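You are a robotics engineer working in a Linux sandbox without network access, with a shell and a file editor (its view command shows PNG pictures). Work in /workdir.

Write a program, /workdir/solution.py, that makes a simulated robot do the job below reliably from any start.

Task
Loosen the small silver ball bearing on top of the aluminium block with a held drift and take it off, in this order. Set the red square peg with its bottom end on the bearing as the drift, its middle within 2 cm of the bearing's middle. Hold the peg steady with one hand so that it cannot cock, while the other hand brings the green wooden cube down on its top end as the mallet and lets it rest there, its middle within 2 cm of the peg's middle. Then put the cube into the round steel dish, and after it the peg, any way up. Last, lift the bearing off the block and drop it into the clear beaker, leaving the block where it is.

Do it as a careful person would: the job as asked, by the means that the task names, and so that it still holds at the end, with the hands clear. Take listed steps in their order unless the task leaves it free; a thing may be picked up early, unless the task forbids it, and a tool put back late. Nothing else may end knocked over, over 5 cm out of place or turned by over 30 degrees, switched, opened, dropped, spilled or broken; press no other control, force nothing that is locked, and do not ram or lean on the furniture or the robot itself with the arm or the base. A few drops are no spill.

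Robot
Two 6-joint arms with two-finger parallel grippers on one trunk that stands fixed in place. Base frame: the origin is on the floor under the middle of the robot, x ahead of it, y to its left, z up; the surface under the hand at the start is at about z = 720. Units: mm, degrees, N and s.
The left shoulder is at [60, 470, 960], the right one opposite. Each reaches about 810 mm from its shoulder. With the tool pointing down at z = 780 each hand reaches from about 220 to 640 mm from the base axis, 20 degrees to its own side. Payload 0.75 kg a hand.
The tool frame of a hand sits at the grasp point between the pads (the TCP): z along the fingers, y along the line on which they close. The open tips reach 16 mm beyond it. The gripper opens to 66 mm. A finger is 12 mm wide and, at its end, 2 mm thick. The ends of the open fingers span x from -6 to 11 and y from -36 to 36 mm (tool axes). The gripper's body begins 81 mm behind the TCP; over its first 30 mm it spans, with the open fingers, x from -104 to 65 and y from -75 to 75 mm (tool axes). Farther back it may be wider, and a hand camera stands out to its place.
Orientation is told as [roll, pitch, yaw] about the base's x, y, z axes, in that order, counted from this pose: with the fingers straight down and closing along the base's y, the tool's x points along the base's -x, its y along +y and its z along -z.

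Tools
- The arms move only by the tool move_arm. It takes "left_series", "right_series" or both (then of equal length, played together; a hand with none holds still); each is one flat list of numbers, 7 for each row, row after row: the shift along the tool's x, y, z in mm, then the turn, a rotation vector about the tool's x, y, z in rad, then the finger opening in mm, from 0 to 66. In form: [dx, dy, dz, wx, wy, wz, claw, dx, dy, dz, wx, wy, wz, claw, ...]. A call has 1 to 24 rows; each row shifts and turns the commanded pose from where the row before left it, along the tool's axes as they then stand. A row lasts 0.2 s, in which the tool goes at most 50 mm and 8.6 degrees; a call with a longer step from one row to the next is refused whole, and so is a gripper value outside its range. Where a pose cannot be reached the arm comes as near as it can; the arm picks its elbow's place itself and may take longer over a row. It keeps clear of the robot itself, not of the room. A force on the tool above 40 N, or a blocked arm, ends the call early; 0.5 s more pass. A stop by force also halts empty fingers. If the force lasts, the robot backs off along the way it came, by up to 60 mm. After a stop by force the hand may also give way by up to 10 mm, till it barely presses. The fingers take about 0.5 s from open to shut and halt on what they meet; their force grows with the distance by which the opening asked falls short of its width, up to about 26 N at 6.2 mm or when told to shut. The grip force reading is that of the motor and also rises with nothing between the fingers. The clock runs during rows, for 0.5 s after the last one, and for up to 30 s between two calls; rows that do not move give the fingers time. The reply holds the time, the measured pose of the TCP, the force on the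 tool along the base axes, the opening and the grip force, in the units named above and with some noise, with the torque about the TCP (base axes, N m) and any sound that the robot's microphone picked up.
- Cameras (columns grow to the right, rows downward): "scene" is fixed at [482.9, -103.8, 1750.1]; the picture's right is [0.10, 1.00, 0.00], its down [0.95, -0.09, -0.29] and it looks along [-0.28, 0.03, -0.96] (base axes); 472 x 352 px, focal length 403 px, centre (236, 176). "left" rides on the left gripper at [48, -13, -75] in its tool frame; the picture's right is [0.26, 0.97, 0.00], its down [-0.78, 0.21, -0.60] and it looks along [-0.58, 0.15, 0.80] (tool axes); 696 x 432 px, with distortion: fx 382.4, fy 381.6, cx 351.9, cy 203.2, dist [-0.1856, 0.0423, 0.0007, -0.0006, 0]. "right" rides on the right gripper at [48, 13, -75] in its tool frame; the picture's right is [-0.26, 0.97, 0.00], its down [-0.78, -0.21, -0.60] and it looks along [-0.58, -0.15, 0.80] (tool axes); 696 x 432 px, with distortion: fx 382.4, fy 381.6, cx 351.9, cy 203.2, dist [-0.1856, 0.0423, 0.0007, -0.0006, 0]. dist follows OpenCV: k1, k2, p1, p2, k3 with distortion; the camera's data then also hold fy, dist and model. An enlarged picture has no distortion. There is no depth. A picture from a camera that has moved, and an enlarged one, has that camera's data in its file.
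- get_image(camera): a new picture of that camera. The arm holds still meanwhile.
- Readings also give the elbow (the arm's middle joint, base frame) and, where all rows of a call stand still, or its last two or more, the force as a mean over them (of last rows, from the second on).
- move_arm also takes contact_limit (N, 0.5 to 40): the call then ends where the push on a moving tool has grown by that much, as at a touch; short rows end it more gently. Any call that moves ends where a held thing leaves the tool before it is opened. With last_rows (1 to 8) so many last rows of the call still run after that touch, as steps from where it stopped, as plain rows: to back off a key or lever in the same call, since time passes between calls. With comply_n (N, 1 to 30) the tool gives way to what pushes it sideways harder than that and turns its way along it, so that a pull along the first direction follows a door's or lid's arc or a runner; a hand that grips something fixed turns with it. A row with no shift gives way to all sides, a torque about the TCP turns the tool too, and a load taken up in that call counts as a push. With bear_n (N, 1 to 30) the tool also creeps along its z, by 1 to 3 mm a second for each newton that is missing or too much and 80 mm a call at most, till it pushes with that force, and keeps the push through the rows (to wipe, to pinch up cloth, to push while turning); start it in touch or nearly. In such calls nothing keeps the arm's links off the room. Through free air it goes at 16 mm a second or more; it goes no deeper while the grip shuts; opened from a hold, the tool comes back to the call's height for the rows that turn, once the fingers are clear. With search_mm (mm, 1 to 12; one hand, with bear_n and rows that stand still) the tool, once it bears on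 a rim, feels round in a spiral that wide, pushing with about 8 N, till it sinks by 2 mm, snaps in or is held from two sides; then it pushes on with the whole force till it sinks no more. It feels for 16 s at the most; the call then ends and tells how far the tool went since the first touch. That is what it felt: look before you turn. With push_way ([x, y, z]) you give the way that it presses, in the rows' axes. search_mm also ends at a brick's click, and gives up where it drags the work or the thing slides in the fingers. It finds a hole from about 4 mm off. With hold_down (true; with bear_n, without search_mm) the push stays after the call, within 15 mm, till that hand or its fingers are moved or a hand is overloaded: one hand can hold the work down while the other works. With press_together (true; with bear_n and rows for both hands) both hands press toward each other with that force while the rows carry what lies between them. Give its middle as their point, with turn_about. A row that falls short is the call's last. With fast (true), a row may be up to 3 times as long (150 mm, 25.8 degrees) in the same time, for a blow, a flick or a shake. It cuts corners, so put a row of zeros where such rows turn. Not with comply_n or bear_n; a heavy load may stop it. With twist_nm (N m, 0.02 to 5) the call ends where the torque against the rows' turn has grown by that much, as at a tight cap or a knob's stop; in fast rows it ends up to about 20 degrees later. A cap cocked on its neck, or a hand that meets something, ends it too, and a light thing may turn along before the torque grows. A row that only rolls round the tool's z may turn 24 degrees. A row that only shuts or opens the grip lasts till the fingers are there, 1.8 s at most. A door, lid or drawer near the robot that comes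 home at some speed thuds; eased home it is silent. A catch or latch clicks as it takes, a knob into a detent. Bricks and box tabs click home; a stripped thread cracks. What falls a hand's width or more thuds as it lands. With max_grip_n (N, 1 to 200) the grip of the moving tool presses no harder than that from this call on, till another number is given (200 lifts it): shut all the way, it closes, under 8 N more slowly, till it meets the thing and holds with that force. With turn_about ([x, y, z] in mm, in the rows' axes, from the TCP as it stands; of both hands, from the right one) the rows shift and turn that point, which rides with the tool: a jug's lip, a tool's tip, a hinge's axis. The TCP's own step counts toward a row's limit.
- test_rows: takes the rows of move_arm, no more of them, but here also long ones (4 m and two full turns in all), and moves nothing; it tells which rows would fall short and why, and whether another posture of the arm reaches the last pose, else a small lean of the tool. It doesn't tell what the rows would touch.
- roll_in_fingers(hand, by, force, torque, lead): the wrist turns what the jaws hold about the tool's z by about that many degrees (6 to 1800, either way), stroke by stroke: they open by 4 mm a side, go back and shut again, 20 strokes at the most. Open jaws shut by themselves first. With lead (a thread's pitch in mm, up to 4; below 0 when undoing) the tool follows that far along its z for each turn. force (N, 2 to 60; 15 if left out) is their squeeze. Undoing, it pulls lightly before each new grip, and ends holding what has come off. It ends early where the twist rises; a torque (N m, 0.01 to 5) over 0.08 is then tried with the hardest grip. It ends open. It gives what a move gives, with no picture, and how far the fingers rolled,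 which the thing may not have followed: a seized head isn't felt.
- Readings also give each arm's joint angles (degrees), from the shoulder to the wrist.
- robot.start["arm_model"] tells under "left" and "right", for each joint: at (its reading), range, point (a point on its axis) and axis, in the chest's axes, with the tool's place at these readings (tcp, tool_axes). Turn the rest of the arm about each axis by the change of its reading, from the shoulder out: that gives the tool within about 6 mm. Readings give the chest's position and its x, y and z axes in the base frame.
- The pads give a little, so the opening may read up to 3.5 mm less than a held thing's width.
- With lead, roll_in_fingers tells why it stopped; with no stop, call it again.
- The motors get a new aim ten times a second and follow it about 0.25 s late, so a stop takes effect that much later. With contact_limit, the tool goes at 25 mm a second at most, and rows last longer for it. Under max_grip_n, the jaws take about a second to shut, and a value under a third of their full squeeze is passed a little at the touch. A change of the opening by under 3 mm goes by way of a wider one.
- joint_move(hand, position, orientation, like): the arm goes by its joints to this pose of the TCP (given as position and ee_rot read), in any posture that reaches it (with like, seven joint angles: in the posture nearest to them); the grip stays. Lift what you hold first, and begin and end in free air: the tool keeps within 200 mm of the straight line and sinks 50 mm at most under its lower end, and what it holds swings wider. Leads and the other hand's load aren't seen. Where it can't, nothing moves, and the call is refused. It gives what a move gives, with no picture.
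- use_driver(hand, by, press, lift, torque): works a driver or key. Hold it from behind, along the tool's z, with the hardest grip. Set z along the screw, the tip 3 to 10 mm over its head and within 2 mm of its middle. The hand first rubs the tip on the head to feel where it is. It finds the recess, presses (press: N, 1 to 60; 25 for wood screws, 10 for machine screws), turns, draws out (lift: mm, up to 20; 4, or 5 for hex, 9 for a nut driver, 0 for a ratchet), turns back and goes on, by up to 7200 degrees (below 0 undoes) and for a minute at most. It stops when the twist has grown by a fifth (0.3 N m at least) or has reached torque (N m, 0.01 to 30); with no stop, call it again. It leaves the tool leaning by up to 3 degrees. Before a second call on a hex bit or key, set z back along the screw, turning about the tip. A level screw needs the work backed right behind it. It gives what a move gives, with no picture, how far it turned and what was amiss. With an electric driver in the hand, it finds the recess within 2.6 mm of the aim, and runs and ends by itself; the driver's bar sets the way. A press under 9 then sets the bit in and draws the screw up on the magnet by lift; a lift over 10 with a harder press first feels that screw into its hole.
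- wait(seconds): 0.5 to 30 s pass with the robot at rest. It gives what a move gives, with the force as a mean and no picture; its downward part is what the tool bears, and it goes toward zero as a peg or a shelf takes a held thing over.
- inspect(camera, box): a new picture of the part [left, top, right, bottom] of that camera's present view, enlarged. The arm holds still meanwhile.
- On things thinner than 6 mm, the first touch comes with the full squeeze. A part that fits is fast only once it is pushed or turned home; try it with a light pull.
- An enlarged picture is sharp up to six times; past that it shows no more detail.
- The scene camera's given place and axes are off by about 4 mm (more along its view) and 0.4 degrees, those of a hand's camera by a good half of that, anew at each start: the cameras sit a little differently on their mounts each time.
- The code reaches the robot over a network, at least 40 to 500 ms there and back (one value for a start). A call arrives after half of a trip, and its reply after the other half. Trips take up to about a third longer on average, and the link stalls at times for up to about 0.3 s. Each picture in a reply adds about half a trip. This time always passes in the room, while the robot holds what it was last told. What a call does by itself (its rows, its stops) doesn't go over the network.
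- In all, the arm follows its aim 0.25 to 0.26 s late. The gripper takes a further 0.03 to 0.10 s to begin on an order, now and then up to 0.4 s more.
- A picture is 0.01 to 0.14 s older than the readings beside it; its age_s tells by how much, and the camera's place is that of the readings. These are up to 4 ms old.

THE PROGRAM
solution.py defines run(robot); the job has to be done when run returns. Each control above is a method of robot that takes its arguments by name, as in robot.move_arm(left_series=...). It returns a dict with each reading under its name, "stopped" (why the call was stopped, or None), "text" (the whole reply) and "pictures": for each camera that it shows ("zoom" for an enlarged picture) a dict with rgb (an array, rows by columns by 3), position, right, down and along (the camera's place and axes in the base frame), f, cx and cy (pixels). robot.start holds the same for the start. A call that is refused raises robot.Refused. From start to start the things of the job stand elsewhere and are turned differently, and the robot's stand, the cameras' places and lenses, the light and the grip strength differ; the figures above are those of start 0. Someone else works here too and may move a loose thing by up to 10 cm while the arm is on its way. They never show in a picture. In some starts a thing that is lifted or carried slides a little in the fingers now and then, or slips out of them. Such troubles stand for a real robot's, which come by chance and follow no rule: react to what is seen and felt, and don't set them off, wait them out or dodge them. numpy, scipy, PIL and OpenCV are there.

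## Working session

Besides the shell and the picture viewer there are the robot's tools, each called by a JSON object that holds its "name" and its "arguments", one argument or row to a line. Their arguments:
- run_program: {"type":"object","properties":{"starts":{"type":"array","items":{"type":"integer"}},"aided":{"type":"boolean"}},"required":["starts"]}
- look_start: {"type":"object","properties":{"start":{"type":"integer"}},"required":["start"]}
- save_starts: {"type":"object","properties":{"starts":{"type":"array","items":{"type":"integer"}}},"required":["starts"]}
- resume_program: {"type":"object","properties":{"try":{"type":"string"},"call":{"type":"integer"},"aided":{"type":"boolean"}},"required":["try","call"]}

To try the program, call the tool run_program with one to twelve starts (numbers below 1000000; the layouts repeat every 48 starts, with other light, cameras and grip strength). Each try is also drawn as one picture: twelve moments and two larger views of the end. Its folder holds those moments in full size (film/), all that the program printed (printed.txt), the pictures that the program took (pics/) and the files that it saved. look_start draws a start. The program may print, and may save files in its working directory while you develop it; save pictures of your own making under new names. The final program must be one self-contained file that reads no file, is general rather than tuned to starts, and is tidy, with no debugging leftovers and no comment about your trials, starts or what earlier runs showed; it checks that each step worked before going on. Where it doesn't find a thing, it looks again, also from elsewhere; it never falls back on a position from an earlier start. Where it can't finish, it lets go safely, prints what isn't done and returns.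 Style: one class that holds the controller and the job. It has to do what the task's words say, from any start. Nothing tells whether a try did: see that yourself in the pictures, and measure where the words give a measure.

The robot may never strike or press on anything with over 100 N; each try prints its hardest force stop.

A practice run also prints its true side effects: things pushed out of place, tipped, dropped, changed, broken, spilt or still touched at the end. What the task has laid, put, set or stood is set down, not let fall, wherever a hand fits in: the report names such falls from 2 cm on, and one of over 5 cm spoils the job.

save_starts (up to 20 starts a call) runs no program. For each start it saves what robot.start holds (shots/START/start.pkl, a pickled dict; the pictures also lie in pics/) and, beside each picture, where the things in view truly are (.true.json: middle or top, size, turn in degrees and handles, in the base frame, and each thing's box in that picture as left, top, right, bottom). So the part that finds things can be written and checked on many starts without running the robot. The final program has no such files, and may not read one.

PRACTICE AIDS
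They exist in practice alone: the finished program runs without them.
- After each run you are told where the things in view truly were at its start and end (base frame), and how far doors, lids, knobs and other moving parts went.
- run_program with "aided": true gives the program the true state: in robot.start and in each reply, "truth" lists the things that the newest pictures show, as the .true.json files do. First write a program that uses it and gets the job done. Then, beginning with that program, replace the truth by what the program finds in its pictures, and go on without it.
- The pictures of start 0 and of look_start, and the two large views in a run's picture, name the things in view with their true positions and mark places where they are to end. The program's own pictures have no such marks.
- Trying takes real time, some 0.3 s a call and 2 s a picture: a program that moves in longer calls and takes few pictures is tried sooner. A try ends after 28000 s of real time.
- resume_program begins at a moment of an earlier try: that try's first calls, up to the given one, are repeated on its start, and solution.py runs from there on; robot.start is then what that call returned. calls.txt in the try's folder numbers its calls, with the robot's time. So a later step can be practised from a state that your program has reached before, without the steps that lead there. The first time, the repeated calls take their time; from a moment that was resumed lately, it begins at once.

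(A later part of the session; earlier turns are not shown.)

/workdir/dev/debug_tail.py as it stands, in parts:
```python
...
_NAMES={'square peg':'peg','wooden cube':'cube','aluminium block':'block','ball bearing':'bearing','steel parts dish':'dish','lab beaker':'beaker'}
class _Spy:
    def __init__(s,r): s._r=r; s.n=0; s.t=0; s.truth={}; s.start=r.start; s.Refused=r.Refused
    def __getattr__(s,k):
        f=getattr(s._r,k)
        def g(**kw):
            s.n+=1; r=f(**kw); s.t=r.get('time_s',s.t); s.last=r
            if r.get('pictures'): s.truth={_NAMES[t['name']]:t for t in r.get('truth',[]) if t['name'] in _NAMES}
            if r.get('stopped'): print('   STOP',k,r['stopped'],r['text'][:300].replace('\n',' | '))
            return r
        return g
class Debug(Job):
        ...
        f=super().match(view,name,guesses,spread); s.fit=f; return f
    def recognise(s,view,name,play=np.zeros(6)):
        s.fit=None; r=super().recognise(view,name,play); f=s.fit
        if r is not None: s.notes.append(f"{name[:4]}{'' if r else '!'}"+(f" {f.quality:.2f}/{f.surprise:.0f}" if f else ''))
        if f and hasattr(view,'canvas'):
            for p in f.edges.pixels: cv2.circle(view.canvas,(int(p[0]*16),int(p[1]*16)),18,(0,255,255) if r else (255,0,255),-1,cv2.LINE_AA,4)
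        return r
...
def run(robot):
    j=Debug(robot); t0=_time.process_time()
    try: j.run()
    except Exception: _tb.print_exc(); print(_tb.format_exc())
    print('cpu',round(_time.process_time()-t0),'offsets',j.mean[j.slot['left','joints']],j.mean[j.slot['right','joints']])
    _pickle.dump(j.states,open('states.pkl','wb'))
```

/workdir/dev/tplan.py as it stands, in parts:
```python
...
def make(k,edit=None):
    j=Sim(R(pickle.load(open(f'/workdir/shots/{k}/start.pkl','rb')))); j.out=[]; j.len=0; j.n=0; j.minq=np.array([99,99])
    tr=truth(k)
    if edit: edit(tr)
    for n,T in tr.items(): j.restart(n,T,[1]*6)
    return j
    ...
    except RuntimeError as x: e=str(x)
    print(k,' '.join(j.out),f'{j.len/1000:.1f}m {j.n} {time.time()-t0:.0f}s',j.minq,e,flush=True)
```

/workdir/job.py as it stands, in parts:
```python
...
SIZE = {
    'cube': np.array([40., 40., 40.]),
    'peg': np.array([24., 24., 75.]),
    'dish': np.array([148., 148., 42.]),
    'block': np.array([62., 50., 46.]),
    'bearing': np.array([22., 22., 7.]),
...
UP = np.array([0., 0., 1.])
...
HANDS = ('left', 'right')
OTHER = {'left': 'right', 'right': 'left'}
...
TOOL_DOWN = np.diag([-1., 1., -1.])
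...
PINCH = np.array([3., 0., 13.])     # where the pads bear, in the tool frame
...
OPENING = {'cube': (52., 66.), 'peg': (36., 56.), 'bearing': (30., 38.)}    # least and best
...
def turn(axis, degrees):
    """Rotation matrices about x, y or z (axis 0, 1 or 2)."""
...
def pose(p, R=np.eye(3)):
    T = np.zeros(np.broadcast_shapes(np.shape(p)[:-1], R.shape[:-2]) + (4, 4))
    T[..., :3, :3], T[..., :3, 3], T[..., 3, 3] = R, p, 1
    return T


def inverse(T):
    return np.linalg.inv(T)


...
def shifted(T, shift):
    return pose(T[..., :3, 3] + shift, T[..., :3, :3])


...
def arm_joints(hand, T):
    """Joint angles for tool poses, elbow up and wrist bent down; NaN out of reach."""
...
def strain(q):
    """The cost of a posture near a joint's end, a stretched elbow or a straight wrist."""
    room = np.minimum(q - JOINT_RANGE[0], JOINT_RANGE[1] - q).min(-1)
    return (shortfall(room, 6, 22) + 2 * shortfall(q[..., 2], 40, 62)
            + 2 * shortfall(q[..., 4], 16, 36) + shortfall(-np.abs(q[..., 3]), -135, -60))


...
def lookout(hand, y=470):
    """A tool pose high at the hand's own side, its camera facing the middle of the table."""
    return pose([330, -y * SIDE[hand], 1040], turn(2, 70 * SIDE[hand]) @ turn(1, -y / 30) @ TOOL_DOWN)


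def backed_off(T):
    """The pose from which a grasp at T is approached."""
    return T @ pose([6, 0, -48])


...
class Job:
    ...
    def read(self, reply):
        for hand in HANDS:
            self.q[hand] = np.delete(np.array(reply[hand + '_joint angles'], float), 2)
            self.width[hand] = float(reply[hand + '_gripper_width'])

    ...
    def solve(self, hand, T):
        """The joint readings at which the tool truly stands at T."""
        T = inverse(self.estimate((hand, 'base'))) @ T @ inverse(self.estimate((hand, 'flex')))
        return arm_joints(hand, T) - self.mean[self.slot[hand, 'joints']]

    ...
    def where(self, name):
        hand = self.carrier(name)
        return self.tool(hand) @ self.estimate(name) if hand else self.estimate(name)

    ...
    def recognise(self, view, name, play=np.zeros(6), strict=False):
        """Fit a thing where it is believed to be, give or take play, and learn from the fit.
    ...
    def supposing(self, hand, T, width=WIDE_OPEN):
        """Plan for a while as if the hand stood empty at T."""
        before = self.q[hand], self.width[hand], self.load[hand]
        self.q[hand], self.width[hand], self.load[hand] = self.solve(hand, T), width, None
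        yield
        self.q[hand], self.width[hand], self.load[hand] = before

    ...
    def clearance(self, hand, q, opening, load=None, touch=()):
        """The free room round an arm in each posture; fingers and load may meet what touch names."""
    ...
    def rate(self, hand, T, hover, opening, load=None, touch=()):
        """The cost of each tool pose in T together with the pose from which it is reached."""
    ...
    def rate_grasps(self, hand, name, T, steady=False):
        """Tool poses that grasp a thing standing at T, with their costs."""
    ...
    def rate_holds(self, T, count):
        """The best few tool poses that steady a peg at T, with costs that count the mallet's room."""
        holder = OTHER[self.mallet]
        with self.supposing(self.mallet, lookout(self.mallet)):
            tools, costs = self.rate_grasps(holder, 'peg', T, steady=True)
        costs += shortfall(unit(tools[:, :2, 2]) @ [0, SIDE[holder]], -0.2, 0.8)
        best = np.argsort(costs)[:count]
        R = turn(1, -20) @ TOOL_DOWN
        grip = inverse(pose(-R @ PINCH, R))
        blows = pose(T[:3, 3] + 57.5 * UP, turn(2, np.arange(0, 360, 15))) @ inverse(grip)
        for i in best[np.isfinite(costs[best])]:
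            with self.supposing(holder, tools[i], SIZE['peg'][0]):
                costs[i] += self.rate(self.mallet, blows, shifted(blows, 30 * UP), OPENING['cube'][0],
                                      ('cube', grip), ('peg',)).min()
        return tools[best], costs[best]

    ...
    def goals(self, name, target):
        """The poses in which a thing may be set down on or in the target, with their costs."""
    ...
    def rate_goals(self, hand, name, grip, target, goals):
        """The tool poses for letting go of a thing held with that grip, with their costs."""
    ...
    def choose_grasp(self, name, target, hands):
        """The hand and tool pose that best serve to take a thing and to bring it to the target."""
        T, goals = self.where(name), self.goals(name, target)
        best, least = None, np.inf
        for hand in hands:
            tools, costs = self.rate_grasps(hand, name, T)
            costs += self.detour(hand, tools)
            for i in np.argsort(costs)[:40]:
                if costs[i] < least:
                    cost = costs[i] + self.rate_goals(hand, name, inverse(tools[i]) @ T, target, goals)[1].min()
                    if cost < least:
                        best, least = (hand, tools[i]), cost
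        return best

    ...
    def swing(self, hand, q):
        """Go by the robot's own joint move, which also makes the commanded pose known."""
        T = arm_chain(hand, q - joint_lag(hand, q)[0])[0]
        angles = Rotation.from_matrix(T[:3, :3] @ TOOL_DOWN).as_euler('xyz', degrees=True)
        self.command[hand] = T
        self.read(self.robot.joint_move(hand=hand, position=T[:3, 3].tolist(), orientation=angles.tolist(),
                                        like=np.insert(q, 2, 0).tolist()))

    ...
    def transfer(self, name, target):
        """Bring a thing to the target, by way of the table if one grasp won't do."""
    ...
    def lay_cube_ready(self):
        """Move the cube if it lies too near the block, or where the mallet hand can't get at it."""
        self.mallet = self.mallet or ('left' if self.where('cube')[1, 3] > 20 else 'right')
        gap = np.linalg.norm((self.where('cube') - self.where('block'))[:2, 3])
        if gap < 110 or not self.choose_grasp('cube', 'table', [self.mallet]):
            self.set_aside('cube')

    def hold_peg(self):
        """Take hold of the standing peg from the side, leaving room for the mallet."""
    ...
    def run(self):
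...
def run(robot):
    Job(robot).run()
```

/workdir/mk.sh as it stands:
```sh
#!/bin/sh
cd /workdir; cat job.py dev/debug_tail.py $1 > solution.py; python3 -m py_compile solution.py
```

```bash
cd /workdir && python3 - <<'E'
import re
s=open('dev/debug_tail.py').read()
s=s.replace("""            s.n+=1; r=f(**kw)""","""            s.n+=1
            if s.n>LIMIT: raise KeyboardInterrupt('call limit')
            r=f(**kw)""").replace("class _Spy:","LIMIT=450\nclass _Spy:")
s=s.replace("def recognise(s,view,name,play=np.zeros(6)):\n        s.fit=None; r=super().recognise(view,name,play)","def recognise(s,view,name,play=np.zeros(6),strict=False):\n        s.fit=None; r=super().recognise(view,name,play,strict)")
s=s.replace("except Exception:","except (Exception,KeyboardInterrupt):")
open('dev/debug_tail.py','w').write(s)
E
cp job.py dev/job_v3.py; ./mk.sh
export OMP_NUM_THREADS=1 OPENBLAS_NUM_THREADS=1
cat > dev/t33.py <<'E'
import sys; sys.path[:0]=['/workdir','/workdir/dev']
from tplan import *
np.set_printoptions(precision=1)
j=make(int(sys.argv[1]))
for h in HANDS: j.swing(h,arm_joints(h,lookout(h)))
for n in SIZE: print(n,j.where(n)[:3,3])
for mallet in HANDS:
  j.mallet=mallet; holder=OTHER[mallet]
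  centre=np.append(j.where('bearing')[:2,3],773+37.5)
  for yaw in range(0,90,10):
    T=pose(centre,turn(2,yaw))
    t,c=j.rate_grasps(holder,'peg',T,True)
    t2,c2=j.rate_holds(T,8)
    i=c.argmin()
    print(mallet,yaw,np.isfinite(c).sum(),'best',c[i].round(1),t[i,:3,2],'| with mallet',c2)
E
python3 dev/t33.py 33
```

```text
cube [ 572. -198.  740.]
peg [613.  141.  757.5]
dish [ 347. -144.  741.]
block [520.  50. 743.]
bearing [520.   50.  769.5]
beaker [405.  164.  767.5]
left 0 0 best inf [ 0.  -0.9 -0.4] | with mallet [inf inf inf inf inf inf inf inf]
left 10 8 best 1.2 [ 0.9  0.2 -0.5] | with mallet [9.3 inf inf inf inf 5.5 inf inf]
left 20 8 best 0.6 [ 0.8  0.3 -0.5] | with mallet [inf 8.6 inf inf inf inf inf 5.1]
left 30 8 best 1.8 [ 0.8  0.5 -0.4] | with mallet [ inf  inf  7.   inf  inf  inf 10.9  6.1]
left 40 0 best inf [ 0.6 -0.7 -0.4] | with mallet [inf inf inf inf inf inf inf inf]
left 50 0 best inf [ 0.7 -0.6 -0.4] | with mallet [inf inf inf inf inf inf inf inf]
left 60 0 best inf [ 0.8 -0.5 -0.4] | with mallet [inf inf inf inf inf inf inf inf]
left 70 8 best 1.4 [ 0.3  0.9 -0.4] | with mallet [3.5 4.9 3.4 7.8 5.6 inf 8.4 2.7]
left 80 8 best 0.6 [ 0.2  0.9 -0.5] | with mallet [4.2 2.2 4.5 6.5 2.2 7.8 1.9 9.7]
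right 0 16 best 0.3 [ 0.8  0.  -0.6] | with mallet [inf inf inf inf inf inf inf inf]
right 10 16 best 0.3 [ 0.9  0.2 -0.5] | with mallet [inf inf inf inf inf inf inf inf]
right 20 10 best 1.3 [ 0.8  0.3 -0.5] | with mallet [inf inf inf inf inf inf inf inf]
right 30 2 best 7.2 [ 0.4 -0.7 -0.6] | with mallet [inf inf inf inf inf inf inf inf]
right 40 0 best inf [ 0.6 -0.7 -0.4] | with mallet [inf inf inf inf inf inf inf inf]
right 50 0 best inf [ 0.7 -0.6 -0.4] | with mallet [inf inf inf inf inf inf inf inf]
right 60 1 best 5.0 [ 0.7 -0.4 -0.6] | with mallet [inf inf inf inf inf inf inf inf]
right 70 4 best 1.5 [ 0.8 -0.3 -0.6] | with mallet [inf inf inf inf inf inf inf inf]
right 80 16 best 0.4 [ 0.8 -0.1 -0.6] | with mallet [inf inf inf inf inf inf inf inf]
```

```bash
cd /workdir && export OMP_NUM_THREADS=1 OPENBLAS_NUM_THREADS=1
cat > dev/t33.py <<'E'
import sys; sys.path[:0]=['/workdir','/workdir/dev']
from tplan import *
np.set_printoptions(precision=1)
j=make(int(sys.argv[1]))
for h in HANDS: j.swing(h,arm_joints(h,lookout(h)))
j.mallet='right'; holder='left'
centre=np.append(j.where('bearing')[:2,3],773+37.5)
for yaw in (0,10,30,60,80):
    T=pose(centre,turn(2,yaw))
    t,c=j.rate_grasps(holder,'peg',T,True)
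    for k in range(len(t)):
        if t[k,1,2]<-.3:
            q=j.solve(holder,t[k]); qb=j.solve(holder,backed_off(t[k]))
            print(yaw,t[k,:3,2],round(np.degrees(np.arctan2(-t[k,2,0],-t[k,2,2]))),q.round(),strain(q).round(1),strain(qb).round(1),j.clearance(holder,np.array([q,qb]),36,('peg',None),('peg','table')),c[k].round(1))
E
python3 dev/t33.py 33
```

```text
0 [ 0.  -0.9 -0.4] -65 [26. 55. 74. 85. 55. 58.] 0.3 0.1 [ 8.3 30.2] 3.3
0 [ 0.  -0.9 -0.5] -60 [27. 54. 73. 78. 52. 64.] 0.2 0.0 [15.2 38.3] 0.9
0 [ 0.  -0.8 -0.6] -55 [28. 53. 72. 71. 50. 71.] 0.1 0.0 [22.6 44.9] 0.3
0 [ 0.  -0.8 -0.6] -50 [29. 52. 71. 63. 49. 79.] 0.1 0.0 [24.8 52. ] 0.7
0 [ 0.  -0.8 -0.6] 50 [  29.   52.   70.   62.   49. -100.] 0.1 0.0 [24.9 50.1] 0.7
0 [ 0.  -0.8 -0.6] 55 [  28.   52.   72.   70.   50. -108.] 0.1 0.0 [21.7 40.9] 0.3
0 [ 0.  -0.9 -0.5] 60 [  27.   53.   73.   78.   52. -115.] 0.2 0.1 [14.4 30.5] 1.1
0 [ 0.  -0.9 -0.4] 65 [  26.   55.   74.   85.   55. -121.] 0.3 0.1 [ 7.5 20.4] 3.6
10 [ 0.2 -0.9 -0.4] -65 [28. 51. 84. 98. 46. 51.] 0.3 0.2 [ 4.4 20. ] 5.1
10 [ 0.2 -0.9 -0.5] -60 [29. 50. 83. 90. 42. 59.] 0.2 0.1 [12.5 28. ] 1.6
10 [ 0.1 -0.8 -0.6] -55 [30. 49. 81. 80. 40. 68.] 0.1 0.1 [20.7 36.5] 0.3
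10 [ 0.1 -0.8 -0.6] -50 [31. 48. 79. 70. 38. 78.] 0.0 0.0 [24.8 45.1] 0.7
10 [ 0.1 -0.8 -0.6] 50 [  31.   48.   78.   69.   38. -100.] 0.0 0.0 [24.9 38.5] 0.7
10 [ 0.1 -0.8 -0.6] 55 [  30.   48.   81.   80.   40. -111.] 0.1 0.1 [19.8 32. ] 0.4
10 [ 0.2 -0.9 -0.5] 60 [  29.   49.   82.   89.   42. -120.] 0.2 0.1 [11.6 25.8] 1.9
10 [ 0.2 -0.9 -0.4] 65 [  28.   51.   83.   97.   46. -128.] 0.3 0.2 [ 3.4 15.5] 5.9
30 [ 0.5 -0.8 -0.4] -65 [ 35.  46.  96. 135.  33.  29.] 1.0 1.0 [-25.1 -12.5] inf
30 [ 0.4 -0.8 -0.5] -60 [ 35.  44.  95. 126.  27.  38.] 1.2 1.0 [-25.2  -9.3] inf
30 [ 0.4 -0.7 -0.6] -55 [ 36.  43.  93. 112.  21.  52.] 1.6 1.3 [-25.1  -8. ] inf
30 [ 0.4 -0.7 -0.6] -50 [36. 43. 90. 90. 18. 74.] 1.8 1.6 [-24.3   2.6] inf
30 [ 0.4 -0.7 -0.6] 50 [  36.   43.   89.   87.   18. -102.] 1.8 1.6 [ 5.8 18.7] 7.2
30 [ 0.4 -0.7 -0.6] 55 [  36.   43.   92.  110.   21. -125.] 1.6 1.3 [3.3 5.9] 9.6
30 [ 0.4 -0.8 -0.5] 60 [  35.   44.   94.  125.   26. -141.] 1.2 1.0 [ 2.8 -7. ] inf
30 [ 0.5 -0.8 -0.4] 65 [  35.   45.   96.  134.   32. -150.] 1.0 1.0 [  3.1 -12.9] inf
30 [-0.7 -0.4 -0.6] 50 [30. nan nan nan nan nan] inf inf [nan nan] inf
30 [-0.7 -0.4 -0.6] 55 [29. nan nan nan nan nan] inf inf [nan nan] inf
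30 [-0.8 -0.4 -0.5] 60 [28. nan nan nan nan nan] inf inf [nan nan] inf
30 [-0.8 -0.5 -0.4] 65 [27. nan nan nan nan nan] inf inf [nan nan] inf
30 [-0.8 -0.5 -0.4] -65 [27. nan nan nan nan nan] inf inf [nan nan] inf
30 [-0.8 -0.4 -0.5] -60 [28. nan nan nan nan nan] inf inf [nan nan] inf
30 [-0.7 -0.4 -0.6] -55 [28. nan nan nan nan nan] inf inf [nan nan] inf
30 [-0.7 -0.4 -0.6] -50 [29. nan nan nan nan nan] inf inf [nan nan] inf
60 [ 0.8 -0.5 -0.4] -65 [  48.   45.   98. -147.   31.  -21.] inf inf [-26.4 -13.8] inf
60 [ 0.7 -0.4 -0.5] -60 [  48.   44.   96. -140.   24.  -29.] inf inf [-26.5 -10.6] inf
60 [ 0.7 -0.4 -0.6] -55 [  47.   43.   94. -126.   17.  -42.] 2.5 2.2 [-26.4  -9.1] inf
60 [ 0.7 -0.4 -0.6] -50 [ 47.  42.  91. -99.  13. -69.] inf inf [-25.7   2. ] inf
60 [ 0.7 -0.4 -0.6] 50 [ 47.  42.  90. -95.  13. 106.] inf inf [20.9 22.1] inf
60 [ 0.7 -0.4 -0.6] 55 [  47.   42.   93. -124.   17.  135.] 2.6 2.2 [19.2 10.6] 5.0
60 [ 0.7 -0.4 -0.5] 60 [  47.   43.   96. -139.   23.  150.] inf inf [18.8  1.5] inf
60 [ 0.8 -0.5 -0.4] 65 [  48.   45.   98. -147.   30.  158.] inf inf [12.6 -0.6] inf
60 [-0.4 -0.7 -0.6] 50 [27. nan nan nan nan nan] inf inf [nan nan] inf
60 [-0.4 -0.7 -0.6] 55 [26. nan nan nan nan nan] inf inf [nan nan] inf
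60 [-0.4 -0.7 -0.5] 60 [25. nan nan nan nan nan] inf inf [nan nan] inf
60 [-0.5 -0.8 -0.4] 65 [25. nan nan nan nan nan] inf inf [nan nan] inf
60 [-0.5 -0.8 -0.4] -65 [24. nan nan nan nan nan] inf inf [nan nan] inf
60 [-0.4 -0.7 -0.5] -60 [25. nan nan nan nan nan] inf inf [nan nan] inf
60 [-0.4 -0.7 -0.6] -55 [26. nan nan nan nan nan] inf inf [nan nan] inf
60 [-0.4 -0.7 -0.6] -50 [27. nan nan nan nan nan] inf inf [nan nan] inf
80 [-0.1 -0.8 -0.6] 50 [  28.   57.   59.   57.   60. -100.] 0.3 0.1 [24.9 56.9] 1.0
80 [-0.1 -0.8 -0.6] 55 [  27.   58.   60.   63.   61. -106.] 0.4 0.1 [24.8 51.8] 0.7
80 [-0.2 -0.9 -0.5] 60 [  26.   59.   61.   70.   63. -111.] 0.5 0.2 [23.3 44.6] 0.6
80 [-0.2 -0.9 -0.4] 65 [  25.   61.   62.   75.   65. -115.] 0.7 0.3 [18.7 38.5] 1.0
80 [-0.2 -0.9 -0.4] -65 [25. 61. 62. 75. 65. 64.] 0.7 0.3 [ 6.5 12.5] 5.2
80 [-0.2 -0.9 -0.5] -60 [26. 60. 61. 70. 63. 68.] 0.5 0.2 [10.1 26.4] 2.7
80 [-0.1 -0.8 -0.6] -55 [27. 58. 61. 64. 61. 73.] 0.4 0.1 [18.  41.8] 0.9
80 [-0.1 -0.8 -0.6] -50 [28. 57. 60. 57. 60. 79.] 0.4 0.0 [24.8 57.7] 1.0
```

```bash
cd /workdir && export OMP_NUM_THREADS=1 OPENBLAS_NUM_THREADS=1 && python3 - <<'E'
s=open('job.py').read()
old=s[s.index("        R = turn(1, -20) @ TOOL_DOWN\n        grip = inverse(pose(-R @ PINCH, R))"):s.index("        return tools[best], costs[best]")]
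new='''        cubes = pose(T[:3, 3] + 57.5 * UP, turn(2, np.arange(0, 360, 20)))
        for i in best[np.isfinite(costs[best])]:
            blow_costs = []
            with self.supposing(holder, tools[i], SIZE['peg'][0]):
                for tilt in (15, 40):
                    R = turn(1, -tilt) @ TOOL_DOWN
                    hold = pose(-R @ PINCH, R)
                    blow_costs.append(self.rate(self.mallet, cubes @ hold, shifted(cubes @ hold, 30 * UP),
                                                OPENING['cube'][0], ('cube', inverse(hold)), ('peg',)) + tilt / 60)
            costs[i] += np.min(blow_costs)
'''
s=s.replace(old,new)
open('job.py','w').write(s)
E
python3 dev/tplan.py "[33]" & python3 dev/tplan.py "[9]"; wait; ./mk.sh
nohup python3 dev/tplan.py "range(0,48)" > dev/plan_all.txt 2>&1 &
```

```text
33 pe:l30/42/0.2 >bea:l30/68/0.0 pe:l65/19/0.7 cu:r20/48/0.0 2.6m 16 9s [58. 30.] the right hand cannot bring the cube to the peg
9 pe:l35/38/0.0 >bea:l35/57/0.1 pe:l-60/15/0.2 cu:r10/51/0.0 >peg:r10/16/0.0 cu:r10/20/0.0 >dis:r10/9/0.0 pe:r5/41/0.0 >dis:r5/14/0.0 be:l25/31/0.1 >bea:l-0/7/0.0 d6 7.2m 45 50s [56. 37.] 
```

```bash
cd /workdir && export OMP_NUM_THREADS=1 OPENBLAS_NUM_THREADS=1 && pkill -f tplan; sed -i 's/for i in np.argsort(costs)\[:40\]:/for i in np.argsort(costs):/' job.py && python3 dev/tplan.py "[33]"; ./mk.sh
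nohup python3 dev/tplan.py "range(0,48)" > dev/plan_all.txt 2>&1 &
```

```text
33 pe:l30/42/0.2 >bea:l30/68/0.0 pe:l65/19/0.7 cu:r20/48/0.0 2.6m 16 8s [58. 30.] the right hand cannot bring the cube to the peg
```

```bash
cd /workdir && export OMP_NUM_THREADS=1 OPENBLAS_NUM_THREADS=1 && cat > dev/t33.py <<'E'
import sys; sys.path[:0]=['/workdir','/workdir/dev']
from tplan import *
np.set_printoptions(precision=1)
j=make(int(sys.argv[1]))
for h in HANDS: j.swing(h,arm_joints(h,lookout(h)))
j.lay_cube_ready(); j.transfer('peg','bearing'); 
print(j.rate_holds(j.where('peg'),8)[1]); j.hold_peg()
T=j.where('cube'); t,c=j.rate_grasps('right','cube',T); g=j.goals('cube','peg')
for k in np.argsort(c):
    tl=round(np.degrees(np.arctan2(-t[k,2,0],-t[k,2,2])))
    if tl>=25: print(tl,t[k,:3,2],t[k,:3,3],c[k].round(1),j.rate_goals('right','cube',inverse(t[k])@T,'peg',g)[1].min())
E
python3 dev/t33.py 33 | head -50
```

```text
[3.2 4.4 inf inf 4.7 7.  7.6 2.8]
25 [ 0.4  0.2 -0.9] [ 569.5 -199.2  747. ] 1.0 inf
25 [ 0.4  0.2 -0.9] [ 569.5 -199.2  756. ] 1.7 inf
30 [ 0.5  0.2 -0.9] [ 568.5 -199.6  746.8] 3.0 inf
30 [ 0.5  0.2 -0.9] [ 568.5 -199.6  755.8] 3.6 inf
30 [-0.5 -0.2 -0.9] [ 575.5 -196.4  746.8] inf inf
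35 [-0.5 -0.2 -0.8] [ 576.5 -195.9  746.4] inf 4.511953883443269
40 [-0.6 -0.3 -0.8] [ 577.5 -195.4  745.9] inf 1.4523136090323496
25 [-0.4 -0.2 -0.9] [ 574.5 -196.8  747. ] inf inf
55 [-0.7 -0.3 -0.6] [ 580.1 -194.2  743.9] inf 1.017748127522252
45 [ 0.6  0.3 -0.7] [ 565.6 -201.   745.3] inf 0.960778680128999
40 [ 0.6  0.3 -0.8] [ 566.5 -200.6  745.9] inf 1.4523136090323427
35 [ 0.5  0.2 -0.8] [ 567.5 -200.1  746.4] inf 4.511953883443173
30 [-0.2  0.5 -0.9] [ 573.6 -201.5  746.8] inf inf
25 [-0.2  0.4 -0.9] [ 573.2 -200.5  747. ] inf inf
55 [-0.3  0.7 -0.6] [ 575.8 -206.1  743.9] inf 1.0177481275222535
35 [-0.2  0.5 -0.8] [ 574.1 -202.5  746.4] inf 4.511953883443233
40 [-0.3  0.6 -0.8] [ 574.6 -203.5  745.9] inf 1.4523136090323314
25 [ 0.2 -0.4 -0.9] [ 570.8 -195.5  747. ] inf inf
30 [ 0.2 -0.5 -0.9] [ 570.4 -194.5  746.8] inf inf
35 [ 0.2 -0.5 -0.8] [ 569.9 -193.5  746.4] inf 4.511953883443189
40 [ 0.3 -0.6 -0.8] [ 569.4 -192.5  745.9] inf 1.4523136090323752
45 [-0.3  0.6 -0.7] [ 575.  -204.4  745.3] inf 0.9607786801290135
50 [-0.3  0.7 -0.6] [ 575.4 -205.3  744.7] inf 1.4019852805327817
55 [ 0.3 -0.7 -0.6] [ 568.2 -189.9  743.9] inf 1.0177481275222442
50 [ 0.3 -0.7 -0.6] [ 568.6 -190.7  744.7] inf 1.4019852805327289
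45 [ 0.3 -0.6 -0.7] [ 569.  -191.6  745.3] inf 0.960778680129003
35 [ 0.5  0.2 -0.8] [ 567.5 -200.1  755.4] inf 4.81821562329761
40 [ 0.6  0.3 -0.8] [ 566.5 -200.6  754.9] inf 1.5557530566030633
45 [ 0.6  0.3 -0.7] [ 565.6 -201.   754.3] inf 0.9074302030925885
50 [ 0.7  0.3 -0.6] [ 564.7 -201.4  753.7] inf 1.1966397603350214
55 [ 0.7  0.3 -0.6] [ 563.9 -201.8  752.9] inf 0.9764431128156787
50 [-0.7 -0.3 -0.6] [ 579.3 -194.6  744.7] inf 1.4019852805327404
45 [-0.6 -0.3 -0.7] [ 578.4 -195.   745.3] inf 0.9607786801290006
50 [ 0.7  0.3 -0.6] [ 564.7 -201.4  744.7] inf 1.4019852805327602
55 [ 0.7  0.3 -0.6] [ 563.9 -201.8  743.9] inf 1.0177481275222695
50 [-0.7 -0.3 -0.6] [ 579.3 -194.6  753.7] inf 1.1966397603350032
55 [-0.7 -0.3 -0.6] [ 580.1 -194.2  752.9] inf 0.9764431128156432
25 [-0.4 -0.2 -0.9] [ 574.5 -196.8  756. ] inf inf
30 [-0.5 -0.2 -0.9] [ 575.5 -196.4  755.8] inf inf
35 [-0.5 -0.2 -0.8] [ 576.5 -195.9  755.4] inf 4.818215623297656
40 [-0.6 -0.3 -0.8] [ 577.5 -195.4  754.9] inf 1.555753056603013
45 [-0.6 -0.3 -0.7] [ 578.4 -195.   754.3] inf 0.9074302030925998
50 [-0.3  0.7 -0.6] [ 575.4 -205.3  753.7] inf 1.196639760335032
45 [-0.3  0.6 -0.7] [ 575.  -204.4  754.3] inf 0.907430203092599
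40 [-0.3  0.6 -0.8] [ 574.6 -203.5  754.9] inf 1.55575305660305
35 [-0.2  0.5 -0.8] [ 574.1 -202.5  755.4] inf 4.818215623297634
30 [-0.2  0.5 -0.9] [ 573.6 -201.5  755.8] inf inf
25 [-0.2  0.4 -0.9] [ 573.2 -200.5  756. ] inf inf
55 [-0.3  0.7 -0.6] [ 575.8 -206.1  752.9] inf 0.9764431128156394
```

```bash
cd /workdir && export OMP_NUM_THREADS=1 OPENBLAS_NUM_THREADS=1 && python3 - <<'E'
s=open('dev/tplan.py').read()
old=s[s.index("    for h in HANDS: j.swing(h,arm_joints(h,lookout(h)))"):s.index("    print(k,' '.join")]
s=s.replace(old,"""    import io,contextlib; b=io.StringIO()
    with contextlib.redirect_stdout(b): j.run()
    e=b.getvalue().replace('The job is done.','').replace('\\n',' ')
""")
open('dev/tplan.py','w').write(s)
E
python3 dev/tplan.py "[33]"; cat dev/plan_all.txt
```

```text
33 pe:l30/42/0.2 >bea:l30/68/0.0 pe:l65/19/0.7 cu:r20/48/0.0 >tab:r20/42/0.0 cu:r40/24/0.1 >peg:r40/14/0.3 cu:r40/21/0.4 >dis:r40/12/0.0 pe:l35/39/0.0 >dis:l35/14/0.2 be:l20/35/0.1 >bea:l0/7/0.0 d6 8.7m 54 47s [51. 30.] Setback: the right hand cannot bring the cube to the peg.  
0 pe:l45/47/0.0 >bea:l45/64/0.2 pe:l-60/30/0.3 cu:r5/22/0.0 >peg:r5/16/0.0 cu:r5/26/0.0 >dis:r5/10/0.0 pe:r5/41/0.0 >dis:r5/17/0.0 be:r5/64/0.0 >bea:r-0/7/0.0 d6 6.9m 44 78s [57. 36.] 
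```

{"name": "run_program", "arguments": {
  "starts": [98],
  "aided": true
}}

```text
start 98: the program ran to its end; ended at 430 s after 180 calls; force stops 0; side effects: none; picture: runs/014_start98/film.png
truly, at the start (base frame, mm): square peg middle [363.0, 132.0, 757.0], turned 96.0 degrees; ball bearing middle [420.0, -50.0, 769.0], turned -90.0 degrees; wooden cube middle [484.0, -209.0, 740.0], turned -62.0 degrees; steel parts dish middle [276.0, -253.0, 741.0], turned -17.0 degrees; lab beaker middle [246.0, 59.0, 767.0], turned -18.0 degrees; aluminium block middle [420.0, -50.0, 743.0], turned -90.0 degrees
truly, at the end (base frame, mm): square peg middle [253.0, -239.0, 771.0], turned -120.0 degrees; ball bearing middle [248.0, 58.0, 727.0], turned -85.0 degrees; wooden cube middle [297.0, -265.0, 754.0], turned 60.0 degrees; steel parts dish middle [276.0, -253.0, 741.0], turned -17.0 degrees; lab beaker middle [246.0, 59.0, 767.0], turned -18.0 degrees; log book middle [458.0, 810.0, 1060.0], turned -88.0 degrees; video lead middle [616.0, 458.0, 755.0]; computer tower middle [460.0, 812.0, 888.0], turned -90.0 degrees
 right peg [418.5 -50.5 826.9] tilt 5 q [ 47.  47.  61.   4.  71. -42.]
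[117 276s] look r peg | fing 0.88/1, peg 0.78/2 |  pe[ 0 -2  1] be[ 1 -2  1] cu[ 1 -3  0] 
[120 280s] look r peg | fing 0.94/0, peg 0.83/1 |  pe[ 0 -2  1] be[ 1 -2  0] cu[ 1 -3  0] 
[122 284s] look r peg | fing 0.95/0, peg 0.83/0 |  pe[ 0 -2  1] be[ 1 -2  0] cu[ 1 -3  0] 
[123 288s]   width 22.9 force 33.4
[125 291s] look r  | peg 0.74/1 |  pe[ 0 -2  0] be[ 1 -2  0] cu[ 1 -3  0] grip [ 2.7 -0.  15.3][-175.]
[125 291s] PUT right peg dish
[129 300s] look r dish | peg 0.81/1, dish 0.85/0, bloc 0.77/2, bear 0.83/1 |  pe[ 1 -2  1] be[ 1 -2  0] cu[ 1 -3  0] grip [ 2.4 -0.  15.6][-174.5]
[131 306s] look r dish | peg 0.75/0, dish 0.76/0 |  pe[ 2 -1  0]t1 be[ 1 -2  0] cu[ 1 -3  0] grip [ 2.2 -0.1 15.9][-174.2]
[136 317s]   lower 4 [-0.   1.1 -0.4  0.2 -0.2 -0.1] [0.3, 1.2, 7.1]
[137 317s] look r  | peg 0.71/0 |  pe[ 1 -1  1]t1 be[ 1 -2  0] cu[ 1 -3  0] grip [ 2.  -0.2 16.1][-174.1]
[139 325s] look r peg | fing 0.85/0, peg 0.56/5 |  pe[ 1 -1  0] be[ 1 -2  0] cu[ 1 -3  0] 
[139 325s]   off [-22.6  14.9  30.4] {'peg': ([253.0, -239.0, 771.0], 0), 'dish': ([276.0, -253.0, 741.0], 0)}
[143 334s] GRASP right bearing [420.2 -51.2 784.1] tilt 10 q [ 47.  48.  70.   7.  57. -29.]
[147 371s] look r bearing | fing 0.92/2, bear 0.86/0, bloc 0.78/0 |  pe[ 1 -1  0] be[ 1 -2  0] cu[ 1 -3  0] 
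[150 376s] look r bearing | fing 0.93/0, bear 0.81/0, bloc 0.80/0 |  pe[ 1 -1  0] be[ 1 -2  0] cu[ 1 -3  0] 
[152 380s] look r bearing | fing 0.94/0, bear 0.89/1, bloc 0.81/0 |  pe[ 1 -1  0] be[ 1 -2  0] cu[ 1 -3  0] 
[155 388s]   lower 3 [-0.2  0.8  0.8  0.  -0.2 -0.2] [3.4, 3.9, -2.1]
[156 390s]   width 20.0 force 32.7
[158 393s] look r  |  |  pe[ 1 -1  0] be[ 1 -3  0] cu[ 1 -3  0] grip [ 4.3  0.  15.4][-170.]
[158 393s] PUT right bearing beaker
[161 400s] look r beaker | beak 0.67/0 |  pe[ 1 -1  0] be[ 1 -4  0]t1 cu[ 1 -3  0] grip [ 4.3  0.  15.4][-170.]
[163 404s] look r beaker | beak 0.73/1 |  pe[ 1 -1  0] be[ 1 -4  0] cu[ 1 -3  0] grip [ 4.3  0.  15.4][-170.]
[166 411s]   reach 1 [ 0.5 -0.7  2. ]
[167 413s]   off [  1.3  -0.4 -40.2] {'bearing': ([246.0, 61.0, 835.0], 0), 'beaker': ([246.0, 59.0, 767.0], 0)}
[179 426s] look l  | fing 0.67/0, bloc 0.66/1 |  pe[ 1 -1  0] be[ 2 -3  0] cu[ 1 -3  0] 
[180 426s] look r  | fing 0.92/0, cube 0.67/2, peg 0.68/2, dish 0.63/1, bloc 0.68/1 |  pe[ 1 -1  0] be[ 1 -3  0] cu[ 1 -2  0] 
The job is done.
cpu 129 offsets [ 0.  -0.1 -0.1  0.5  0.1 -4.2] [ 0.5  0.1  0.  -0.7 -3.2 -2. ]
```

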